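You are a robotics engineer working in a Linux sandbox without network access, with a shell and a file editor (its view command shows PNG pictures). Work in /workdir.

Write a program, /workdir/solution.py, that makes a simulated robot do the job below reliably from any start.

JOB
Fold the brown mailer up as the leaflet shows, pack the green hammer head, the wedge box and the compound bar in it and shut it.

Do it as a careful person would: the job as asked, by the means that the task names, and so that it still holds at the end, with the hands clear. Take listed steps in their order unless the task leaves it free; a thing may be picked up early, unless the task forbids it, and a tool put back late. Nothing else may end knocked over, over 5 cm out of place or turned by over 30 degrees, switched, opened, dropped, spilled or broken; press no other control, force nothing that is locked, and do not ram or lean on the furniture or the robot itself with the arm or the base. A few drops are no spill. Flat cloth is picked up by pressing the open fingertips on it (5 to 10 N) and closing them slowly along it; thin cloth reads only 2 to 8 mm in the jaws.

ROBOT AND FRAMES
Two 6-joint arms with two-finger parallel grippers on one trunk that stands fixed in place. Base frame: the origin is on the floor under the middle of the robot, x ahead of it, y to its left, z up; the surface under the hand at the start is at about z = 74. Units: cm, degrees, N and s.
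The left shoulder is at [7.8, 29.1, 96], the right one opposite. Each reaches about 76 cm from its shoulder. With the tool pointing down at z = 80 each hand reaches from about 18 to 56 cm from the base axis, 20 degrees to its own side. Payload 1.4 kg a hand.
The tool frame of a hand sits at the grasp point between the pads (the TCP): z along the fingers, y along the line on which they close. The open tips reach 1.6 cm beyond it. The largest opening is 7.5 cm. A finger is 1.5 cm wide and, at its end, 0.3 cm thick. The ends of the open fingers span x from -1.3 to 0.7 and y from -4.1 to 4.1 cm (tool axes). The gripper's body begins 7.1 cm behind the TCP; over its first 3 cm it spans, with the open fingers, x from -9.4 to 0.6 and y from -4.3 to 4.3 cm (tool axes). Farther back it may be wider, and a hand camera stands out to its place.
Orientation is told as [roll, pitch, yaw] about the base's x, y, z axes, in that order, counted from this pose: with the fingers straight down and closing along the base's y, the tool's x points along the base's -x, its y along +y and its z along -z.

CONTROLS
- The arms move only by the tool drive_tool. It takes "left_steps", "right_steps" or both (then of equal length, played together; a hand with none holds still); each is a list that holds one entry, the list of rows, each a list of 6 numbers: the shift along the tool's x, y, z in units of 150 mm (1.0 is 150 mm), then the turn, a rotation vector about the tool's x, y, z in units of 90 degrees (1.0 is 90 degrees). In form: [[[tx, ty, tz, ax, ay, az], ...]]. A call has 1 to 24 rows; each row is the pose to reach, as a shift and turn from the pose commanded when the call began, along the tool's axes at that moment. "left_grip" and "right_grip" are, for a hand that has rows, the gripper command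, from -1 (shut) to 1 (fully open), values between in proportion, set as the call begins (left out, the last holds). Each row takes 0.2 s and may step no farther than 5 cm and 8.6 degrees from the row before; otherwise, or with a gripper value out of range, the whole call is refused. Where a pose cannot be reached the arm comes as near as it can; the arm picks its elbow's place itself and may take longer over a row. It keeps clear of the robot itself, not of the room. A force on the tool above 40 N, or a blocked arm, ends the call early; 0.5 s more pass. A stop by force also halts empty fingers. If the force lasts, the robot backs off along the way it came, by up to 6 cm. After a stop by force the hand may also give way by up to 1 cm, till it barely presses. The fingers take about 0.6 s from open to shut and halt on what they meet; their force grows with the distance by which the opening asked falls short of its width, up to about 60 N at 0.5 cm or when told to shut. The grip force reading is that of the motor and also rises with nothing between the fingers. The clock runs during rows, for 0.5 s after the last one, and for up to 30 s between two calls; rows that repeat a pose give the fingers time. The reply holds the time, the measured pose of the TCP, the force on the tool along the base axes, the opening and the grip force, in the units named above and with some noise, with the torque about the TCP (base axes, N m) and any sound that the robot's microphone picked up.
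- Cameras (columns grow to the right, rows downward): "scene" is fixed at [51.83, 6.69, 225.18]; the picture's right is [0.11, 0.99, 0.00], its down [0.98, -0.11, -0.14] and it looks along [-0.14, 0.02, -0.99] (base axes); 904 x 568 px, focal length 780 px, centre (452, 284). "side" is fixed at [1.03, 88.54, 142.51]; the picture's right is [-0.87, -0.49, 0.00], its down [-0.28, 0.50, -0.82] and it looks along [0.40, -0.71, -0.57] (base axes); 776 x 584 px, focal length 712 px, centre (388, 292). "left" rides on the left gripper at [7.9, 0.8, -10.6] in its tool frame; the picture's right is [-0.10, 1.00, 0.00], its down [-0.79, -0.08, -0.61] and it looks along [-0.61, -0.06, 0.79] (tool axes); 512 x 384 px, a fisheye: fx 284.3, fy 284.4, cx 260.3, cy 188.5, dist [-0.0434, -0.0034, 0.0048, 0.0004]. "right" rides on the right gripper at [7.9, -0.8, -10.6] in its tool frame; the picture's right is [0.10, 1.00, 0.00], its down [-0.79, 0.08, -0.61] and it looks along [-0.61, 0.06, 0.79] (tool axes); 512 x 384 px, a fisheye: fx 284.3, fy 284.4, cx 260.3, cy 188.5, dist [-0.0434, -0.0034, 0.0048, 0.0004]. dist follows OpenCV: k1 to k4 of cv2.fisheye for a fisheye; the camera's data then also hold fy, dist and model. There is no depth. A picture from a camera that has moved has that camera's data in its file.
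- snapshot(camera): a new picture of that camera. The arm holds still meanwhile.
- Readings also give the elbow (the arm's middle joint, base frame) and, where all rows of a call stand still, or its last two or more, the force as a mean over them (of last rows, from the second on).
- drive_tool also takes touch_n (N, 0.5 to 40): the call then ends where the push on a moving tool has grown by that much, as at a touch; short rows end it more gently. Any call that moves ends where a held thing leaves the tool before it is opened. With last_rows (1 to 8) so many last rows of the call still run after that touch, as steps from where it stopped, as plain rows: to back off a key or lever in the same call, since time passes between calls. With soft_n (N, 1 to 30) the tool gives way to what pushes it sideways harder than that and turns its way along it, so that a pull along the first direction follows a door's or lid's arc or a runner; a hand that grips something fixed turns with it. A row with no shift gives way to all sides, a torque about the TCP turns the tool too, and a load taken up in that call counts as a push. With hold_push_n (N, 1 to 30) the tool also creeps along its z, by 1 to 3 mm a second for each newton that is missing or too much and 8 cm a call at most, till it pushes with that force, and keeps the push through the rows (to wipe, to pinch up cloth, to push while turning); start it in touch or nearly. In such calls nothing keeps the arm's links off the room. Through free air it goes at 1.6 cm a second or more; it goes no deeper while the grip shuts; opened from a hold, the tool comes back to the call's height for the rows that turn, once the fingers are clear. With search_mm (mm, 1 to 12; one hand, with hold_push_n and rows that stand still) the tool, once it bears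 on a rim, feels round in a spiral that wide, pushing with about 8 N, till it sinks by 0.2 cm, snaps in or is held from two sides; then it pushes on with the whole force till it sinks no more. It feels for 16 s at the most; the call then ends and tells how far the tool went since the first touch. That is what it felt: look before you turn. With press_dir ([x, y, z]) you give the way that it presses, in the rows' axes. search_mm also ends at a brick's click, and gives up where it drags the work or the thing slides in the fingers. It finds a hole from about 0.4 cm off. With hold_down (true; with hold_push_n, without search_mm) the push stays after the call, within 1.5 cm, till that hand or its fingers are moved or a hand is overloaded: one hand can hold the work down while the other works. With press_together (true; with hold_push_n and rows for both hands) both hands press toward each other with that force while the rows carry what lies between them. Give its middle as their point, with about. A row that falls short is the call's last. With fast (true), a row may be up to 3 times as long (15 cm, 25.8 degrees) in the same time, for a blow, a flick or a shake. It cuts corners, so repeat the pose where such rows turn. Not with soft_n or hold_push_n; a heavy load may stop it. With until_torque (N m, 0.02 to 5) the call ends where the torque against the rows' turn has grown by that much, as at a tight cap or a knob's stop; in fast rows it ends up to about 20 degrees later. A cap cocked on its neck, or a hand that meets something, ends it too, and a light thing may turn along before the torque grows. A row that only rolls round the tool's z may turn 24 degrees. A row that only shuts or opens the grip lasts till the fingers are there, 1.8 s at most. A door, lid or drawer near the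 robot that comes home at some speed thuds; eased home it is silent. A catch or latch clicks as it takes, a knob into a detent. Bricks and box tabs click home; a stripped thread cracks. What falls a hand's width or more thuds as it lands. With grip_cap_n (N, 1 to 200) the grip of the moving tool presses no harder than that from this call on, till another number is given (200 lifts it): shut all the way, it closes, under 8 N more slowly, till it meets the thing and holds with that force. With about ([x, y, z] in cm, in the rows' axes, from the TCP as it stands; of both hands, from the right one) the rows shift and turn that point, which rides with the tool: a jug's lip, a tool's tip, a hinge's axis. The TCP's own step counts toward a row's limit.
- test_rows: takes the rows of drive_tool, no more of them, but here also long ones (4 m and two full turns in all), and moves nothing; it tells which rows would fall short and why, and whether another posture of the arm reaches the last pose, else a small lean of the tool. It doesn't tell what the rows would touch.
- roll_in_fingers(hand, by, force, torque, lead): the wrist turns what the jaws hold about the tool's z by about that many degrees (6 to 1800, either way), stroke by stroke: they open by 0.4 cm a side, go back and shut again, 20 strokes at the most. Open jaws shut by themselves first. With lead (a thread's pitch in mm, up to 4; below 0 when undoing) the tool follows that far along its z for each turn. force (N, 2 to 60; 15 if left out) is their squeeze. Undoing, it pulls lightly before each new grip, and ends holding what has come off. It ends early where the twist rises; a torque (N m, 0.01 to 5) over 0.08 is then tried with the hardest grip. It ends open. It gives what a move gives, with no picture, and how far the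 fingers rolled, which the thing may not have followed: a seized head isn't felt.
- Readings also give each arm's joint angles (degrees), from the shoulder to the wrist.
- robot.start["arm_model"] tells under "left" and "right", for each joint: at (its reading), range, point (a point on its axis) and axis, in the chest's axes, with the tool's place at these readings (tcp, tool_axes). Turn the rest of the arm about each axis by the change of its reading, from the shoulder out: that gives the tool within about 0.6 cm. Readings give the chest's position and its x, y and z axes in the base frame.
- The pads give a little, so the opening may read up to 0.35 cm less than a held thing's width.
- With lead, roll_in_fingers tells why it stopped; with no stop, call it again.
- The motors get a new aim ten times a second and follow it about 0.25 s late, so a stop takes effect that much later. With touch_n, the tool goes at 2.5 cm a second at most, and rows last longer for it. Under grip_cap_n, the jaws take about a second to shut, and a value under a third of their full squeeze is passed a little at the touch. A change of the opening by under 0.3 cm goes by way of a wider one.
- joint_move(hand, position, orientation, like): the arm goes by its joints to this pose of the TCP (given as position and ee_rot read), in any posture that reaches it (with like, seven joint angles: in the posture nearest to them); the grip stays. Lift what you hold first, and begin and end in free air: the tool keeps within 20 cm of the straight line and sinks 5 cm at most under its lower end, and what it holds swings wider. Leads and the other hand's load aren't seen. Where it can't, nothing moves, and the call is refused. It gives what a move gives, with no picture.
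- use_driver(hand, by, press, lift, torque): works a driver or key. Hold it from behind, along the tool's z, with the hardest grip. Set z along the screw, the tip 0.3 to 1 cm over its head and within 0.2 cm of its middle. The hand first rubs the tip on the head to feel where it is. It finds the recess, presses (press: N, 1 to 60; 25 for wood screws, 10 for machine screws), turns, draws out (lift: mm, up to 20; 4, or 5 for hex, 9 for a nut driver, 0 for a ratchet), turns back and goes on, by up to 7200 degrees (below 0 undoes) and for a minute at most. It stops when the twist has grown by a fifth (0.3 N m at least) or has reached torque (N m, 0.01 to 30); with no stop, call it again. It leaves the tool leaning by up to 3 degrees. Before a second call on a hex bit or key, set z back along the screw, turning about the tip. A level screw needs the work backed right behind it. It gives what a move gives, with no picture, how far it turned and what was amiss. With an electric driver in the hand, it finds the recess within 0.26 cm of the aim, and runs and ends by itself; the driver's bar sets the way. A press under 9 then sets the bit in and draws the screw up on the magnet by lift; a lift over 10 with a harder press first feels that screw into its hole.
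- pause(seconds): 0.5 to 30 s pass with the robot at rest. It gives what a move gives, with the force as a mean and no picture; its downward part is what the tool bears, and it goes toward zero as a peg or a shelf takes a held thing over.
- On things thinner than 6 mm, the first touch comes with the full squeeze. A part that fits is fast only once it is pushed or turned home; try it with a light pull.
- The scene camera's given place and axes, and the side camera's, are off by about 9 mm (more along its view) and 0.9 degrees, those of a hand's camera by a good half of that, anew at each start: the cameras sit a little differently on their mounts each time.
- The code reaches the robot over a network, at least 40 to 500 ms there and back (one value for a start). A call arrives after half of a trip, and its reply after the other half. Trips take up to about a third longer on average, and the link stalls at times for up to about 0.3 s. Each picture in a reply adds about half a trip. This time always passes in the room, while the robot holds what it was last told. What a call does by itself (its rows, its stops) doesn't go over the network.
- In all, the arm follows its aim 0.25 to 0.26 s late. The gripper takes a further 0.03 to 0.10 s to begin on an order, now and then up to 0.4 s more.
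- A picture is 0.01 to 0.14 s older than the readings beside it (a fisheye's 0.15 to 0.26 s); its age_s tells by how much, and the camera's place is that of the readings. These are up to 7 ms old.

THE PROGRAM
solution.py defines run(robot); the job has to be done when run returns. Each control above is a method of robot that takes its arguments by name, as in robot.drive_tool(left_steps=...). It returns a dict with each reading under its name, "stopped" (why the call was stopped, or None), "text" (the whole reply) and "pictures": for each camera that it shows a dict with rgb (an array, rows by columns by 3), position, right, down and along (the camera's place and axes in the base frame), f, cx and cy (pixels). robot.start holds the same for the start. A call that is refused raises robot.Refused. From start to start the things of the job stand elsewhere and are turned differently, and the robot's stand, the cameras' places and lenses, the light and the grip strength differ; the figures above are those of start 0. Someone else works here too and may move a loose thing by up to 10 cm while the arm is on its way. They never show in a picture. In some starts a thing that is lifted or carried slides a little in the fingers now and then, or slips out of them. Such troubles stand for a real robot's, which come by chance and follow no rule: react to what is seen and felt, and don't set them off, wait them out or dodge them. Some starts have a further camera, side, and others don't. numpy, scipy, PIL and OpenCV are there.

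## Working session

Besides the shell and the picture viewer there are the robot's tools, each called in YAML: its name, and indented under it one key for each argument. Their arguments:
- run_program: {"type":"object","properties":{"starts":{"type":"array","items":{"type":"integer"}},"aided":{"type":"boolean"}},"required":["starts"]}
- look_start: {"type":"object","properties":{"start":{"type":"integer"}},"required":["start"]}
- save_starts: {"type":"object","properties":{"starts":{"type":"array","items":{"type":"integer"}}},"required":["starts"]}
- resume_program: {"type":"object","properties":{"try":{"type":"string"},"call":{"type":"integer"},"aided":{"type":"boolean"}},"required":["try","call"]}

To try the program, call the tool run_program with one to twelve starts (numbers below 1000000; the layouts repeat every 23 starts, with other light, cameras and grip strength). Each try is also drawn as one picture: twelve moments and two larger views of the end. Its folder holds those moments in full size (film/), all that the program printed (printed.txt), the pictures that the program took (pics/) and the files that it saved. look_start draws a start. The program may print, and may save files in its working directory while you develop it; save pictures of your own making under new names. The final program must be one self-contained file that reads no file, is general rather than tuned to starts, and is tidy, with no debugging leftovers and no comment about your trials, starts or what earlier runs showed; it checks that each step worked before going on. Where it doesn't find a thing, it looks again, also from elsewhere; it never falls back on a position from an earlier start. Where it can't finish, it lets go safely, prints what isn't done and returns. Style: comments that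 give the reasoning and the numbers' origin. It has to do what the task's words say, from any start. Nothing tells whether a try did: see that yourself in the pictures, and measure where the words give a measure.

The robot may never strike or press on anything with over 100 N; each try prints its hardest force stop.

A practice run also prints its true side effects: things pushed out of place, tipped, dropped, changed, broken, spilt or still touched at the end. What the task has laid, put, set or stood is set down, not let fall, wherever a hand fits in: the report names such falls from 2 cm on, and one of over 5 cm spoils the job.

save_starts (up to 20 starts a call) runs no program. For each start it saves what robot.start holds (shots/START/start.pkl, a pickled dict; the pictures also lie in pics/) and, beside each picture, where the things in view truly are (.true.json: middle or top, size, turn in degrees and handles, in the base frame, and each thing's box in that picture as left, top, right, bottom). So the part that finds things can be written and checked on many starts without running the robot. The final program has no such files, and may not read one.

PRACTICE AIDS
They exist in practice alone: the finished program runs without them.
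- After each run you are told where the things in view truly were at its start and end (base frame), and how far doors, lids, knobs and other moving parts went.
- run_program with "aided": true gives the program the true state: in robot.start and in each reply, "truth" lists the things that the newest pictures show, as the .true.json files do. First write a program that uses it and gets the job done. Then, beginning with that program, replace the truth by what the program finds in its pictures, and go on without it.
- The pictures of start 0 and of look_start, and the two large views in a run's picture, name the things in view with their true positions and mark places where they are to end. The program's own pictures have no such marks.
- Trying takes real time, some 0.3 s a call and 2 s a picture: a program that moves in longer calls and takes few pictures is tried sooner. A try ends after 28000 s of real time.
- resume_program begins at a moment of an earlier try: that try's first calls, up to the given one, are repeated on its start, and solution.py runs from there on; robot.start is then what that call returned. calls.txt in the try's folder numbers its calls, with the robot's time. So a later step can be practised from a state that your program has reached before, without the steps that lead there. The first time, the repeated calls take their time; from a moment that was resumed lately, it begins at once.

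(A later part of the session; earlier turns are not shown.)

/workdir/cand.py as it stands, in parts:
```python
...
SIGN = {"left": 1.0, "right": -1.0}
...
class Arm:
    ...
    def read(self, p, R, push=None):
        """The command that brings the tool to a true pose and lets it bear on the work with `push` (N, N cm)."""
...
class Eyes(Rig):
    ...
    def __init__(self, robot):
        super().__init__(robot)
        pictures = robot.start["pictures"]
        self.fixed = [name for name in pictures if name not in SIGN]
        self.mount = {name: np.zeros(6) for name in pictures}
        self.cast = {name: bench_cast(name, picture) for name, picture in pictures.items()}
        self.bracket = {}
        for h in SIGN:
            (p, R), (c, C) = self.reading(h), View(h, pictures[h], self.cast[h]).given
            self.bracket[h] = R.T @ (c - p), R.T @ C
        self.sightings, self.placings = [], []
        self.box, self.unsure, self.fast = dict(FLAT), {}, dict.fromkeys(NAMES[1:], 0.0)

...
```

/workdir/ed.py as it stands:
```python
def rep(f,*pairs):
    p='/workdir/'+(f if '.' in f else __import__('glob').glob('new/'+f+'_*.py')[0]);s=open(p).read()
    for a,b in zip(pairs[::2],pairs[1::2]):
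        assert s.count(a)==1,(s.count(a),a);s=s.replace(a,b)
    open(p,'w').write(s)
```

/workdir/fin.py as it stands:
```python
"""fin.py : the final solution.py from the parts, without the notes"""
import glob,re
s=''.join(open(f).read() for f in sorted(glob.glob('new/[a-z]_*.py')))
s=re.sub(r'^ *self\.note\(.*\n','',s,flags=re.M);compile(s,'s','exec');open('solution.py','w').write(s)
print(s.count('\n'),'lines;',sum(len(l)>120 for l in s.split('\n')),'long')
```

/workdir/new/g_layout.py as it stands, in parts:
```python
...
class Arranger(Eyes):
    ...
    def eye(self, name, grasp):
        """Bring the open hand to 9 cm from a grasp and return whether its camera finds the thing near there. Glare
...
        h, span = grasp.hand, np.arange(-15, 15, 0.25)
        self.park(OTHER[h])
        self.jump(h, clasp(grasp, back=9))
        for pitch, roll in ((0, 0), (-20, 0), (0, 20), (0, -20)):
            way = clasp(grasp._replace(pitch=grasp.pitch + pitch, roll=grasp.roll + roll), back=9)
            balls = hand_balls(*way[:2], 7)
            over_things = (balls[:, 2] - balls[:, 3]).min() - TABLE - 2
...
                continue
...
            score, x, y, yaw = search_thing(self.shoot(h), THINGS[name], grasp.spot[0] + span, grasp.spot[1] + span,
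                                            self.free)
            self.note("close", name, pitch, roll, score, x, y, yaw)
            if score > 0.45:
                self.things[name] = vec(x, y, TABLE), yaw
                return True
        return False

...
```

```bash
cd /workdir && cat > /tmp/e6.py <<'E'
from ed import rep
rep('g','''        for _ in range(5):
            spot, yaw = self.things[name]
''','''        for slack in (1.5, 1.5, 2, 2.5, 3):
            spot, yaw = self.things[name]
''','if norm(found - spot) < 1.5 and abs(change) < 12:','if norm(found - spot) < slack and abs(change) < 8 * slack:',
'''        been moved by more than a little, the grasp is planned anew."""''','''        been moved by more than a little, the grasp is planned anew. The slack grows, lest two views disagree for
        ever."""''')
E
PYTHONPATH=. python3 /tmp/e6.py; python3 fin.py; python3 -m pyflakes solution.py 2>/dev/null; cp solution.py cand.py; diff final2.py cand.py; python3 - <<'E'
s=open('/workdir/cand.py').read()
a='((0, 0), (-20, 0), (0, 20), (0, -20))'; assert a in s
s=s.replace(a,'(((0, 20), (0, -20), (0, 0)) if name == "wedge box" else ((0, -20), (0, 20), (0, 0)))')
a='[name for name in pictures if name not in SIGN]'; assert a in s
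s=s.replace(a,'["scene"]')
open('/workdir/solution.py','w').write(s)
E
```

```text
2107 lines; 0 long
543c543
<     over blue (card 0.65, the bench below 0) and `green` is green over the other two. `card` grades each pixel from 0
---
>     over blue (card 0.65, the bench about 0) and `green` is green over the other two. `card` grades each pixel from 0
648a649,659
> def bench_cast(name, picture):
>     """A camera's colour cast (warm, green), taken from the blue-grey bench: that is the coolest thing in reach of the
>     arms, once the black grippers are left out."""
>     view = View(name, picture, (0, 0))
>     pixels = view.project(grid(np.arange(22.0, 62), np.arange(-45.0, 46)))
>     warm, green, light = (sample(image, pixels) for image in (view.warm, view.green, view.light))
>     lit = light > np.percentile(light, 80) - 1.2
>     bench = lit & (warm < np.percentile(warm[lit], 5) + 0.1)
>     return vec(np.median(warm[bench]), np.median(green[bench]))
> 
> 
683,685c694,700
<         bright = light - cv2.GaussianBlur(light * clear, (0, 0),
<                                           4 / step) / (cv2.GaussianBlur(clear, (0, 0), 4 / step) + 1e-6)
<         return ndimage.grey_closing(np.float32(thing.tint(warm, green, bright)), round(1.3 / step)), clear
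---
>         around, weight = (cv2.GaussianBlur(image, (0, 0), 4 / step) for image in (light * clear, clear))
>         tint = np.float32(thing.tint(warm, green, light - around / (weight + 1e-6)))
>         tint = ndimage.grey_closing(tint, round(1.3 / step)) * (clear > 0.01)
>         # No view stretches the thing to four times its area, so a solid patch that large (the leaflet) is dropped.
>         pieces = ndimage.label(ndimage.binary_opening(tint == 1, iterations=2))[0]
>         area = np.bincount(pieces[pieces > 0], minlength=1)[pieces] * step ** 2
>         return tint * (area < 4 * thing.length * thing.width), clear
687c702
<     votes, seen, step = 0, 0.1, xs[1] - xs[0]
---
>     votes, seen, step = 0, 0.08, xs[1] - xs[0]
690c705,707
<         votes, seen = votes + clear * vote, seen + clear
---
>         # The steeper a camera looks down on a place, the more its vote counts.
>         weight = clear * (view.place[2] - TABLE) / norm(grid(xs, ys) - view.place, axis=2)
>         votes, seen = votes + weight * vote, seen + weight
788c805
<         self.cast = dict.fromkeys(pictures, vec(-0.12, 0.01))
---
>         self.cast = {name: bench_cast(name, picture) for name, picture in pictures.items()}
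835c852
<         """Take a camera's colour cast from the blank, so that card reads warm = 0.65 and green = 0.055 in all."""
---
>         """Refine a camera's colour cast on the blank, so that card reads warm = 0.65 and green = 0.055 in all."""
995c1012,1013
<     """Yellow is far warmer than card. Paler parts count too where they join enough of it."""
---
>     """Yellow is far warmer than card, and where glare pales it, it is still twice as green for its warmth. Yet paler
>     parts count too where they join enough of it."""
997c1015,1016
<     share = np.bincount(pieces[warm > 1.1], minlength=count + 1) / (np.bincount(pieces.ravel()) + 1)
---
>     yellow = (warm > 1.1) | (warm > 0.6) & (green > 0.18 * warm) & (bright > 0.2)
>     share = np.bincount(pieces[yellow], minlength=count + 1) / (np.bincount(pieces.ravel()) + 1)
1006,1011c1025,1031
< # A thing's size, the height at which its colour begins, its place (u) in the mailer and the test for its colour. Side
< # by side, the three leave room for the fingers between them and for the lid's wings at the ends.
< Thing = namedtuple("Thing", "length width height foot slot tint")
< THINGS = {"green hammer head": Thing(7.2, 2.2, 2, 0.6, -4.9, green_paint),
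<           "wedge box": Thing(6, 4, 1.8, 0, -0.3, yellow_print),
<           "compound bar": Thing(7.5, 3.2, 1.8, 1.2, 4.7, white_wrapper)}
---
> # A thing's size, the height at which its colour begins, its place (u) in the mailer, the test for its colour and the
> # score that makes a find sure (white needs more, as much else is pale). Side by side, the three leave room for the
> # fingers between them and for the lid's wings at the ends.
> Thing = namedtuple("Thing", "length width height foot slot tint sure")
> THINGS = {"green hammer head": Thing(7.2, 2.2, 2, 0.6, -4.9, green_paint, 0.35),
>           "wedge box": Thing(6, 4, 1.8, 0, -0.3, yellow_print, 0.35),
>           "compound bar": Thing(7.5, 3.2, 1.8, 1.2, 4.7, white_wrapper, 0.62)}
1083a1104
>         finds = []
1085,1090c1106,1111
<             score, x, y, yaw = search_thing(views, THINGS[name], np.arange(10, 80, 0.4), np.arange(-68, 68, 0.4),
<                                             self.free)
<             if score > 0.4:
<                 self.things[name] = vec(x, y, TABLE), yaw
<                 return
<         raise Trouble(f"the {name} is nowhere to be seen")
---
>             finds.append(search_thing(views, THINGS[name], np.arange(10, 80, 0.4), np.arange(-68, 68, 0.4), self.free))
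>             if finds[-1][0] > THINGS[name].sure:
>                 break
>         score, x, y, yaw = max(finds)
>         require(score > 0.35, f"the {name} is nowhere to be seen")
>         self.things[name] = vec(x, y, TABLE), yaw
1124a1146,1165
>     def eye(self, name, grasp):
>         """Bring the open hand to 9 cm from a grasp and return whether its camera finds the thing near there. Glare
>         washes colours out within some 10 degrees, so if need be the hand also looks from 20 degrees beside it."""
>         h, span = grasp.hand, np.arange(-15, 15, 0.25)
>         self.park(OTHER[h])
>         self.jump(h, clasp(grasp, back=9))
>         for pitch, roll in ((0, 0), (-20, 0), (0, 20), (0, -20)):
>             way = clasp(grasp._replace(pitch=grasp.pitch + pitch, roll=grasp.roll + roll), back=9)
>             balls = hand_balls(*way[:2], 7)
>             over_things = (balls[:, 2] - balls[:, 3]).min() - TABLE - 2
>             if (pitch or roll) and min(leeway(h, *way[:2]), self.clearance(balls), over_things) < 1.5:
>                 continue
>             self.move({h: [way]}, width=7.5, rest=1)
>             score, x, y, yaw = search_thing(self.shoot(h), THINGS[name], grasp.spot[0] + span, grasp.spot[1] + span,
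>                                             self.free)
>             if score > 0.45:
>                 self.things[name] = vec(x, y, TABLE), yaw
>                 return True
>         return False
> 
1126,1129c1167,1170
<         """Close a hand on a thing and return the grasp. A last picture from 9 cm off corrects the aim; if the thing
<         has been moved by more than a little, the grasp is planned anew."""
<         thing, span = THINGS[name], np.arange(-15, 15, 0.25)
<         for _ in range(5):
---
>         """Close a hand on a thing and return the grasp. A last look from close by corrects the aim; if the thing has
>         been moved by more than a little, the grasp is planned anew. The slack grows, lest two views disagree for
>         ever."""
>         for slack in (1.5, 1.5, 2, 2.5, 3):
1135,1140c1176
<             h = grasp.hand
<             self.park(OTHER[h])
<             self.jump(h, clasp(grasp, back=9))
<             self.move({h: []}, width=7.5, rest=1)
<             score, x, y, turned = search_thing(self.shoot(h), thing, spot[0] + span, spot[1] + span, self.free)
<             if score < 0.5:
---
>             if not self.eye(name, grasp):
1143c1179
<             self.things[name] = vec(x, y, TABLE), turned
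---
>             h, (found, turned) = grasp.hand, self.things[name]
1145,1147c1181,1183
<             if norm((x, y) - spot[:2]) < 1.5 and abs(change) < 12:
<                 grasp = grasp._replace(spot=vec(x, y, TABLE), twist=grasp.twist + change)
<                 self.move({h: [clasp(grasp, 2.8)]}, width=thing.width + 2.6)
---
>             if norm(found - spot) < slack and abs(change) < 8 * slack:
>                 grasp = grasp._replace(spot=found, twist=grasp.twist + change)
>                 self.move({h: [clasp(grasp, 2.8)]}, width=THINGS[name].width + 2.6)
```

run_program:
  starts: [506,501,504,507,511]

```text
start 506: the program ran to its end; ended at 802 s after 645 calls; force stops 0; side effects: none; picture: runs/094_start506/film.png
truly, at the start (base frame, cm): brown mailer middle [31.3, 12.7, 74.1], turned -129.0 degrees; green hammer head middle [29.9, 43.0, 75.1], turned 113.0 degrees; brown mailer inside top [31.7, 12.5, 74.3], turned -129.0 degrees; wedge box middle [34.5, -12.6, 74.9], turned -58.0 degrees; compound bar middle [36.4, -35.3, 74.9], turned -57.0 degrees; brown mailer left front ear middle [32.1, 28.5, 74.1], turned to -0.0 degrees (shut 90.0, open 0.0); brown mailer right lid wing middle [38.7, -8.3, 74.1], turned to 0.0 degrees (shut 90.0, open 0.0); brown mailer right back ear middle [30.6, -3.1, 74.1], turned to 0.0 degrees (shut 90.0, open 0.0); brown mailer left outer wall middle [39.9, 23.4, 74.1], turned to 0.0 degrees (shut 90.0, open 0.0); brown mailer front wall middle [24.0, 18.7, 74.1], turned to 0.0 degrees (shut 90.0, open 0.0); brown mailer left wall top middle [42.3, 26.2, 74.1], turned to 0.0 degrees (shut 90.0, open 0.0); brown mailer left inner wall middle [44.5, 29.1, 74.1], turned to 0.0 degrees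 (shut 90.0, open 0.0); brown mailer right wall top middle [20.4, -0.8, 74.1], turned to 0.0 degrees (shut 90.0, open 0.0); brown mailer right outer wall middle [22.7, 2.0, 74.1], turned to 0.0 degrees (shut 90.0, open 0.0); brown mailer right inner wall middle [18.1, -3.6, 74.1], turned to 0.0 degrees (shut 90.0, open 0.0); brown mailer left back ear middle [46.6, 16.7, 74.1], turned to 0.0 degrees (shut 90.0, open 0.0)
truly, at the end (base frame, cm): brown mailer middle [38.1, 0.0, 74.1], turned -89.0 degrees; green hammer head middle [37.2, 4.9, 75.4], turned 91.0 degrees; brown mailer inside top [38.5, 0.0, 74.3], turned -89.0 degrees; wedge box middle [38.3, 0.1, 75.2], turned -179.0 degrees; compound bar middle [38.7, -4.8, 75.2], turned 0.0 degrees; brown mailer right wall top middle [38.2, -10.0, 80.9], turned to 81.4 degrees (shut 90.0, open 0.0); brown mailer left wall top middle [38.0, 10.0, 80.9], turned to 81.0 degrees (shut 90.0, open 0.0); brown mailer right front ear middle [34.6, -10.0, 77.5], turned to 89.5 degrees (shut 90.0, open 0.0); brown mailer right outer wall middle [38.2, -10.3, 77.5], turned to 89.6 degrees (shut 90.0, open 0.0); brown mailer right inner wall middle [38.2, -9.6, 77.7], turned to 97.9 degrees (shut 90.0, open 0.0); brown mailer right lid wing middle [38.2, -9.2, 78.1], turned to 90.2 degrees (shut 90.0, open 0.0); brown mailer left front ear middle [34.4, 10.0, 77.5], turned to 89.5 degrees (shut 90.0, open 0.0); brown mailer left outer wall middle [38.0, 10.4, 77.5], turned to 89.7 degrees (shut 90.0, open 0.0); brown mailer left inner wall middle [38.0, 9.6, 77.7], turned to 98.3 degrees (shut 90.0, open 0.0); brown mailer left lid wing middle [38.0, 9.2, 78.1], turned to 89.5 degrees (shut 90.0, open 0.0); brown mailer right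 back ear middle [41.5, -10.0, 77.3], turned to 89.6 degrees (shut 90.0, open 0.0)
truly, parts that move: brown mailer left front ear turns from 90 (shut) to 0 (open) degrees: -0 at the start, -3.8 to 150.5 on the way, 89.5 at the end; brown mailer right lid wing turns from 90 (shut) to 0 (open) degrees: 0 at the start, -0.5 to 171.3 on the way, 90.2 at the end; brown mailer right back ear turns from 90 (shut) to 0 (open) degrees: 0 at the start, -9.6 to 139.1 on the way, 89.6 at the end; brown mailer left outer wall turns from 90 (shut) to 0 (open) degrees: 0 at the start, -0.1 to 90.4 on the way, 89.7 at the end; brown mailer front wall turns from 90 (shut) to 0 (open) degrees: 0 at the start, 0 to 139.5 on the way, 86.3 at the end; brown mailer left wall top turns from 90 (shut) to 0 (open) degrees: 0 at the start, -0.1 to 97.6 on the way, 81 at the end; brown mailer left inner wall turns from 90 (shut) to 0 (open) degrees: 0 at the start, 0 to 109.1 on the way, 98.3 at the end; brown mailer right wall top turns from 90 (shut) to 0 (open) degrees: 0 at the start, -0.1 to 99.1 on the way, 81.4 at the end
Trouble with the step 'pack the compound bar': the fingers closed to 0.01 cm on the compound bar.
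The mailer is folded, packed and shut.

start 501: the program ran to its end; ended at 854 s after 603 calls; force stops 0; side effects: none; picture: runs/094_start501/film.png
truly, at the start (base frame, cm): brown mailer middle [37.3, -3.6, 74.1], turned -98.0 degrees; green hammer head middle [37.7, 41.1, 75.1], turned 177.0 degrees; brown mailer inside top [37.7, -3.7, 74.3], turned -98.0 degrees; wedge box middle [49.4, -35.2, 74.9], turned -61.0 degrees; compound bar middle [31.2, -35.1, 74.9], turned -4.0 degrees; brown mailer front wall middle [27.9, -2.3, 74.1], turned to 0.0 degrees (shut 90.0, open 0.0); brown mailer left front ear middle [29.7, 10.3, 74.1], turned to -0.0 degrees (shut 90.0, open 0.0); brown mailer left outer wall middle [39.1, 10.0, 74.1], turned to 0.0 degrees (shut 90.0, open 0.0); brown mailer right wall top middle [34.9, -20.8, 74.1], turned to 0.0 degrees (shut 90.0, open 0.0); brown mailer right inner wall middle [34.4, -24.4, 74.1], turned to 0.0 degrees (shut 90.0, open 0.0); brown mailer left wall top middle [39.6, 13.6, 74.1], turned to 0.0 degrees (shut 90.0, open 0.0); brown mailer right outer wall middle [35.4, -17.2, 74.1], turned to 0.0 degrees (shut 90.0, open 0.0); brown mailer right front ear middle [26.3, -15.0, 74.1], turned to -0.0 degrees (shut 90.0, open 0.0); brown mailer left inner wall middle [40.1, 17.2, 74.1], turned to 0.0 degrees (shut 90.0, open 0.0); brown mailer right back ear middle [44.8, -17.5, 74.1], turned to 0.0 degrees (shut 90.0, open 0.0); brown mailer left back ear middle [48.3, 7.8, 74.1], turned to 0.0 degrees (shut 90.0, open 0.0)
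truly, at the end (base frame, cm): brown mailer middle [38.4, -1.2, 74.1], turned -89.0 degrees; green hammer head middle [37.5, 3.8, 75.4], turned 91.0 degrees; brown mailer inside top [38.8, -1.2, 74.3], turned -89.0 degrees; wedge box middle [38.4, -0.9, 75.2], turned 1.0 degrees; compound bar middle [38.7, -6.0, 75.2], turned 0.0 degrees; brown mailer right wall top middle [38.6, -11.2, 80.9], turned to 81.0 degrees (shut 90.0, open 0.0); brown mailer left wall top middle [38.3, 8.8, 80.9], turned to 81.7 degrees (shut 90.0, open 0.0); brown mailer right front ear middle [35.0, -11.3, 77.5], turned to 89.5 degrees (shut 90.0, open 0.0); brown mailer right outer wall middle [38.6, -11.6, 77.5], turned to 89.7 degrees (shut 90.0, open 0.0); brown mailer right inner wall middle [38.6, -10.9, 77.7], turned to 98.3 degrees (shut 90.0, open 0.0); brown mailer right lid wing middle [38.7, -10.3, 78.1], turned to 93.3 degrees (shut 90.0, open 0.0); brown mailer left front ear middle [34.7, 8.7, 77.5], turned to 89.5 degrees (shut 90.0, open 0.0); brown mailer left outer wall middle [38.2, 9.1, 77.5], turned to 89.6 degrees (shut 90.0, open 0.0); brown mailer right back ear middle [41.9, -11.2, 77.3], turned to 89.6 degrees (shut 90.0, open 0.0); brown mailer left inner wall middle [38.3, 8.4, 77.6], turned to 97.6 degrees (shut 90.0, open 0.0); brown mailer left lid wing middle [38.3, 7.9, 78.1], turned to 91.8 degrees (shut 90.0, open 0.0)
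truly, parts that move: brown mailer front wall turns from 90 (shut) to 0 (open) degrees: 0 at the start, 0 to 139.4 on the way, 86.8 at the end; brown mailer left front ear turns from 90 (shut) to 0 (open) degrees: -0 at the start, -3.9 to 150.7 on the way, 89.5 at the end; brown mailer left outer wall turns from 90 (shut) to 0 (open) degrees: 0 at the start, -0.1 to 90.4 on the way, 89.6 at the end; brown mailer right wall top turns from 90 (shut) to 0 (open) degrees: 0 at the start, -0.1 to 100.2 on the way, 81 at the end; brown mailer right inner wall turns from 90 (shut) to 0 (open) degrees: 0 at the start, 0 to 105.1 on the way, 98.3 at the end; brown mailer left wall top turns from 90 (shut) to 0 (open) degrees: 0 at the start, -0.1 to 96.4 on the way, 81.7 at the end; brown mailer right outer wall turns from 90 (shut) to 0 (open) degrees: 0 at the start, 0 to 90.4 on the way, 89.7 at the end; brown mailer right front ear turns from 90 (shut) to 0 (open) degrees: -0 at the start, -3.9 to 148.2 on the way, 89.5 at the end
The mailer is folded, packed and shut.

start 504: the program ran to its end; ended at 713 s after 622 calls; force stops 0; side effects: none; picture: runs/094_start504/film.png
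truly, at the start (base frame, cm): brown mailer middle [47.2, -12.1, 74.1], turned 21.0 degrees; green hammer head middle [53.4, 37.0, 75.1], turned -87.0 degrees; brown mailer inside top [47.0, -11.7, 74.3], turned 21.0 degrees; wedge box middle [38.0, -47.9, 74.9], turned 176.0 degrees; compound bar middle [46.5, -30.5, 74.9], turned 64.0 degrees; brown mailer left lid wing middle [29.5, 1.4, 74.1], turned to 0.0 degrees (shut 90.0, open 0.0); brown mailer left front ear middle [38.6, -25.4, 74.1], turned to -0.0 degrees (shut 90.0, open 0.0); brown mailer left outer wall middle [34.4, -17.0, 74.1], turned to 0.0 degrees (shut 90.0, open 0.0); brown mailer left wall top middle [30.9, -18.3, 74.1], turned to 0.0 degrees (shut 90.0, open 0.0); brown mailer left inner wall middle [27.6, -19.6, 74.1], turned to 0.0 degrees (shut 90.0, open 0.0); brown mailer left back ear middle [31.9, -7.9, 74.1], turned to 0.0 degrees (shut 90.0, open 0.0); brown mailer lid middle [40.4, 5.5, 74.1], turned to -0.0 degrees (shut 90.0, open 0.0); brown mailer front wall middle [50.6, -20.9, 74.1], turned to 0.0 degrees (shut 90.0, open 0.0); brown mailer tuck flap middle [37.2, 13.9, 74.1], turned to -0.0 degrees (shut 90.0, open 0.0); brown mailer back wall middle [43.8, -3.2, 74.1], turned to -0.0 degrees (shut 90.0, open 0.0); brown mailer right lid wing middle [51.3, 9.8, 74.1], turned to 0.0 degrees (shut 90.0, open 0.0)
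truly, at the end (base frame, cm): brown mailer middle [37.7, 1.4, 74.1], turned -90.0 degrees; green hammer head middle [37.6, 6.3, 75.4], turned -91.0 degrees; brown mailer inside top [38.1, 1.4, 74.3], turned -90.0 degrees; wedge box middle [37.6, 1.7, 75.2], turned 179.0 degrees; compound bar middle [38.2, -3.2, 75.2], turned -1.0 degrees; brown mailer left wall top middle [37.6, 11.4, 80.9], turned to 81.7 degrees (shut 90.0, open 0.0); brown mailer right wall top middle [37.7, -8.6, 80.9], turned to 81.7 degrees (shut 90.0, open 0.0); brown mailer left front ear middle [34.1, 11.4, 77.5], turned to 89.5 degrees (shut 90.0, open 0.0); brown mailer left outer wall middle [37.6, 11.7, 77.5], turned to 89.6 degrees (shut 90.0, open 0.0); brown mailer left inner wall middle [37.6, 11.0, 77.6], turned to 97.6 degrees (shut 90.0, open 0.0); brown mailer left lid wing middle [37.7, 10.6, 78.1], turned to 90.1 degrees (shut 90.0, open 0.0); brown mailer left back ear middle [41.0, 11.4, 77.3], turned to 89.6 degrees (shut 90.0, open 0.0); brown mailer right front ear middle [34.1, -8.6, 77.5], turned to 89.5 degrees (shut 90.0, open 0.0); brown mailer right outer wall middle [37.7, -9.0, 77.5], turned to 89.6 degrees (shut 90.0, open 0.0); brown mailer right inner wall middle [37.7, -8.2, 77.6], turned to 97.6 degrees (shut 90.0, open 0.0); brown mailer right lid wing middle [37.8, -7.8, 78.1], turned to 90.4 degrees (shut 90.0, open 0.0)
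truly, parts that move: brown mailer left lid wing turns from 90 (shut) to 0 (open) degrees: 0 at the start, -0.3 to 172 on the way, 90.1 at the end; brown mailer left front ear turns from 90 (shut) to 0 (open) degrees: -0 at the start, -4.3 to 152.1 on the way, 89.5 at the end; brown mailer left outer wall turns from 90 (shut) to 0 (open) degrees: 0 at the start, -0.1 to 90.4 on the way, 89.6 at the end; brown mailer left wall top turns from 90 (shut) to 0 (open) degrees: 0 at the start, -0.1 to 96.7 on the way, 81.7 at the end; brown mailer left inner wall turns from 90 (shut) to 0 (open) degrees: 0 at the start, 0 to 106.4 on the way, 97.6 at the end; brown mailer left back ear turns from 90 (shut) to 0 (open) degrees: 0 at the start, -9.4 to 140.9 on the way, 89.6 at the end; brown mailer lid turns from 90 (shut) to 0 (open) degrees: -0 at the start, -1.4 to 91.1 on the way, 91.1 at the end; brown mailer front wall turns from 90 (shut) to 0 (open) degrees: 0 at the start, 0 to 139.8 on the way, 86.7 at the end
The mailer is folded, packed and shut.

start 507: the program ran to its end; ended at 847 s after 747 calls; force stops 0; side effects: none; picture: runs/094_start507/film.png
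truly, at the start (base frame, cm): brown mailer middle [46.7, -17.4, 74.1], turned -21.0 degrees; green hammer head middle [33.3, 12.6, 75.1], turned -33.0 degrees; brown mailer inside top [46.9, -17.0, 74.3], turned -21.0 degrees; wedge box middle [31.7, -34.7, 74.9], turned 81.0 degrees; compound bar middle [39.8, -48.7, 74.9], turned -13.0 degrees; brown mailer left inner wall middle [27.1, -10.0, 74.1], turned to 0.0 degrees (shut 90.0, open 0.0); brown mailer left wall top middle [30.4, -11.2, 74.1], turned to 0.0 degrees (shut 90.0, open 0.0); brown mailer left front ear middle [31.5, -21.6, 74.1], turned to -0.0 degrees (shut 90.0, open 0.0); brown mailer left outer wall middle [33.9, -12.5, 74.1], turned to 0.0 degrees (shut 90.0, open 0.0); brown mailer left back ear middle [38.1, -4.1, 74.1], turned to 0.0 degrees (shut 90.0, open 0.0); brown mailer front wall middle [43.4, -26.2, 74.1], turned to 0.0 degrees (shut 90.0, open 0.0); brown mailer left lid wing middle [42.4, 4.5, 74.1], turned to 0.0 degrees (shut 90.0, open 0.0); brown mailer back wall middle [50.1, -8.4, 74.1], turned to -0.0 degrees (shut 90.0, open 0.0); brown mailer lid middle [53.4, 0.3, 74.1], turned to -0.0 degrees (shut 90.0, open 0.0); brown mailer right front ear middle [55.4, -30.6, 74.1], turned to -0.0 degrees (shut 90.0, open 0.0); brown mailer tuck flap middle [56.5, 8.7, 74.1], turned to -0.0 degrees (shut 90.0, open 0.0)
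truly, at the end (base frame, cm): brown mailer middle [37.5, -0.6, 74.1], turned -89.0 degrees; brown mailer inside top [37.9, -0.6, 74.3], turned -89.0 degrees; wedge box middle [39.5, -0.2, 75.2], turned -178.0 degrees; compound bar middle [39.1, -5.6, 75.2], turned -4.0 degrees; brown mailer left wall top middle [37.2, 14.9, 78.8], turned to 50.9 degrees (shut 90.0, open 0.0); brown mailer left inner wall middle [37.3, 11.9, 80.6], turned to 63.1 degrees (shut 90.0, open 0.0); brown mailer right wall top middle [37.6, -10.7, 80.9], turned to 83.4 degrees (shut 90.0, open 0.0); brown mailer left outer wall middle [37.3, 12.3, 76.3], turned to 39.4 degrees (shut 90.0, open 0.0); brown mailer right front ear middle [34.0, -10.7, 77.6], turned to 89.5 degrees (shut 90.0, open 0.0); brown mailer right outer wall middle [37.6, -11.0, 77.5], turned to 89.6 degrees (shut 90.0, open 0.0); brown mailer left front ear middle [33.7, 9.7, 77.6], turned to 81.0 degrees (shut 90.0, open 0.0); brown mailer right inner wall middle [37.6, -10.3, 77.6], turned to 96.0 degrees (shut 90.0, open 0.0); brown mailer right lid wing middle [37.5, -9.5, 78.4], turned to 98.7 degrees (shut 90.0, open 0.0); brown mailer left lid wing middle [37.3, 8.6, 78.4], turned to 89.8 degrees (shut 90.0, open 0.0); brown mailer right back ear middle [40.9, -10.6, 77.3], turned to 89.6 degrees (shut 90.0, open 0.0); brown mailer left back ear middle [40.6, 9.5, 77.3], turned to 87.3 degrees (shut 90.0, open 0.0)
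truly, parts that move: brown mailer left inner wall turns from 90 (shut) to 0 (open) degrees: 0 at the start, 0 to 109.2 on the way, 63.1 at the end; brown mailer left wall top turns from 90 (shut) to 0 (open) degrees: 0 at the start, 0 to 96.7 on the way, 50.9 at the end; brown mailer left front ear turns from 90 (shut) to 0 (open) degrees: -0 at the start, -3.8 to 151.2 on the way, 81 at the end; brown mailer left outer wall turns from 90 (shut) to 0 (open) degrees: 0 at the start, -0.1 to 90.4 on the way, 39.4 at the end; brown mailer left back ear turns from 90 (shut) to 0 (open) degrees: 0 at the start, -9.4 to 141 on the way, 87.3 at the end; brown mailer front wall turns from 90 (shut) to 0 (open) degrees: 0 at the start, 0 to 139.2 on the way, 85.9 at the end; brown mailer left lid wing turns from 90 (shut) to 0 (open) degrees: 0 at the start, 0 to 172 on the way, 89.8 at the end; brown mailer back wall turns from 90 (shut) to 0 (open) degrees: -0 at the start, -0.1 to 141.3 on the way, 91.1 at the end
Trouble with the step 'lock the second side': the arm cannot go on from its posture.
Trouble with the step 'shut the lid': a wing does not go in.
The mailer is folded, packed and shut.

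start 511: the program ran to its end; ended at 377 s after 262 calls; force stops 0; side effects: none; picture: runs/094_start511/film.png
truly, at the start (base frame, cm): brown mailer middle [45.3, 14.6, 74.1], turned -117.0 degrees; green hammer head middle [33.3, 42.4, 75.1], turned 31.0 degrees; brown mailer inside top [45.7, 14.4, 74.3], turned -117.0 degrees; wedge box middle [43.5, -29.6, 74.9], turned 119.0 degrees; compound bar middle [45.0, -20.7, 74.9], turned -12.0 degrees; brown mailer right inner wall middle [35.8, -4.2, 74.1], turned to 0.0 degrees (shut 90.0, open 0.0); brown mailer right wall top middle [37.5, -0.9, 74.1], turned to 0.0 degrees (shut 90.0, open 0.0); brown mailer right outer wall middle [39.1, 2.4, 74.1], turned to 0.0 degrees (shut 90.0, open 0.0); brown mailer right front ear middle [31.2, 7.5, 74.1], turned to -0.0 degrees (shut 90.0, open 0.0); brown mailer front wall middle [36.9, 18.9, 74.1], turned to 0.0 degrees (shut 90.0, open 0.0); brown mailer right back ear middle [47.9, -1.0, 74.1], turned to 0.0 degrees (shut 90.0, open 0.0); brown mailer left front ear middle [42.7, 30.2, 74.1], turned to -0.0 degrees (shut 90.0, open 0.0); brown mailer left outer wall middle [51.5, 26.8, 74.1], turned to 0.0 degrees (shut 90.0, open 0.0); brown mailer right lid wing middle [56.9, -4.4, 74.1], turned to 0.0 degrees (shut 90.0, open 0.0); brown mailer left wall top middle [53.2, 30.1, 74.1], turned to 0.0 degrees (shut 90.0, open 0.0); brown mailer back wall middle [53.8, 10.3, 74.1], turned to -0.0 degrees (shut 90.0, open 0.0)
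truly, at the end (base frame, cm): brown mailer middle [38.0, -2.7, 77.4], turned -106.0 degrees; green hammer head middle [33.3, 42.4, 75.1], turned 31.0 degrees; brown mailer inside top [38.4, -2.8, 77.3], turned -106.0 degrees; wedge box middle [39.1, -44.9, 74.9], turned 155.0 degrees; compound bar middle [51.6, -44.9, 74.9], turned -19.0 degrees; brown mailer right inner wall middle [32.2, -22.8, 77.4], turned to 0.1 degrees (shut 90.0, open 0.0); brown mailer right front ear middle [30.1, -13.6, 83.8], turned to -0.9 degrees (shut 90.0, open 0.0); brown mailer right wall top middle [33.2, -19.4, 77.4], turned to -0.1 degrees (shut 90.0, open 0.0); brown mailer left front ear middle [37.2, 10.9, 83.8], turned to -0.9 degrees (shut 90.0, open 0.0); brown mailer right outer wall middle [34.2, -15.8, 77.4], turned to 0.0 degrees (shut 90.0, open 0.0); brown mailer left inner wall middle [43.9, 17.5, 77.5], turned to 0.2 degrees (shut 90.0, open 0.0); brown mailer left wall top middle [42.9, 14.0, 77.4], turned to 0.3 degrees (shut 90.0, open 0.0); brown mailer right back ear middle [42.6, -17.3, 74.2], turned to 0.3 degrees (shut 90.0, open 0.0); brown mailer left outer wall middle [41.8, 10.5, 77.4], turned to 0.0 degrees (shut 90.0, open 0.0); brown mailer right lid wing middle [52.1, -18.9, 74.2], turned to 0.3 degrees (shut 90.0, open 0.0); brown mailer front wall middle [33.7, -1.4, 83.9], turned to 71.6 degrees (shut 90.0, open 0.0)
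truly, parts that move: brown mailer right inner wall turns from 90 (shut) to 0 (open) degrees: 0 at the start, -0.3 to 0.1 on the way, 0.1 at the end; brown mailer right wall top turns from 90 (shut) to 0 (open) degrees: 0 at the start, -0.1 to 0 on the way, -0.1 at the end; brown mailer right outer wall turns from 90 (shut) to 0 (open) degrees: 0 at the start, -0.2 to 0.3 on the way, 0 at the end; brown mailer right front ear turns from 90 (shut) to 0 (open) degrees: -0 at the start, -3.8 to -0 on the way, -0.9 at the end; brown mailer front wall turns from 90 (shut) to 0 (open) degrees: 0 at the start, 0 to 139.6 on the way, 71.6 at the end; brown mailer right back ear turns from 90 (shut) to 0 (open) degrees: 0 at the start, 0 to 0.3 on the way, 0.3 at the end; brown mailer left front ear turns from 90 (shut) to 0 (open) degrees: -0 at the start, -3.8 to -0 on the way, -0.9 at the end; brown mailer left outer wall turns from 90 (shut) to 0 (open) degrees: 0 at the start, 0 to 1.4 on the way, 0 at the end
Trouble with the step 'fold the back': the left hand does not reach [39.8  4.6 81.7].
Trouble with the step 'fold the back': the left hand does not reach [40.3  4.2 81. ].
Trouble with the step 'fold the back': the left hand does not reach [40.3  4.3 81. ].
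Trouble with the step 'fold the back': the left hand does not reach [40.3  4.3 81. ].
Not done: the step 'fold the back' and all that follows it (five tries did not do it).
```

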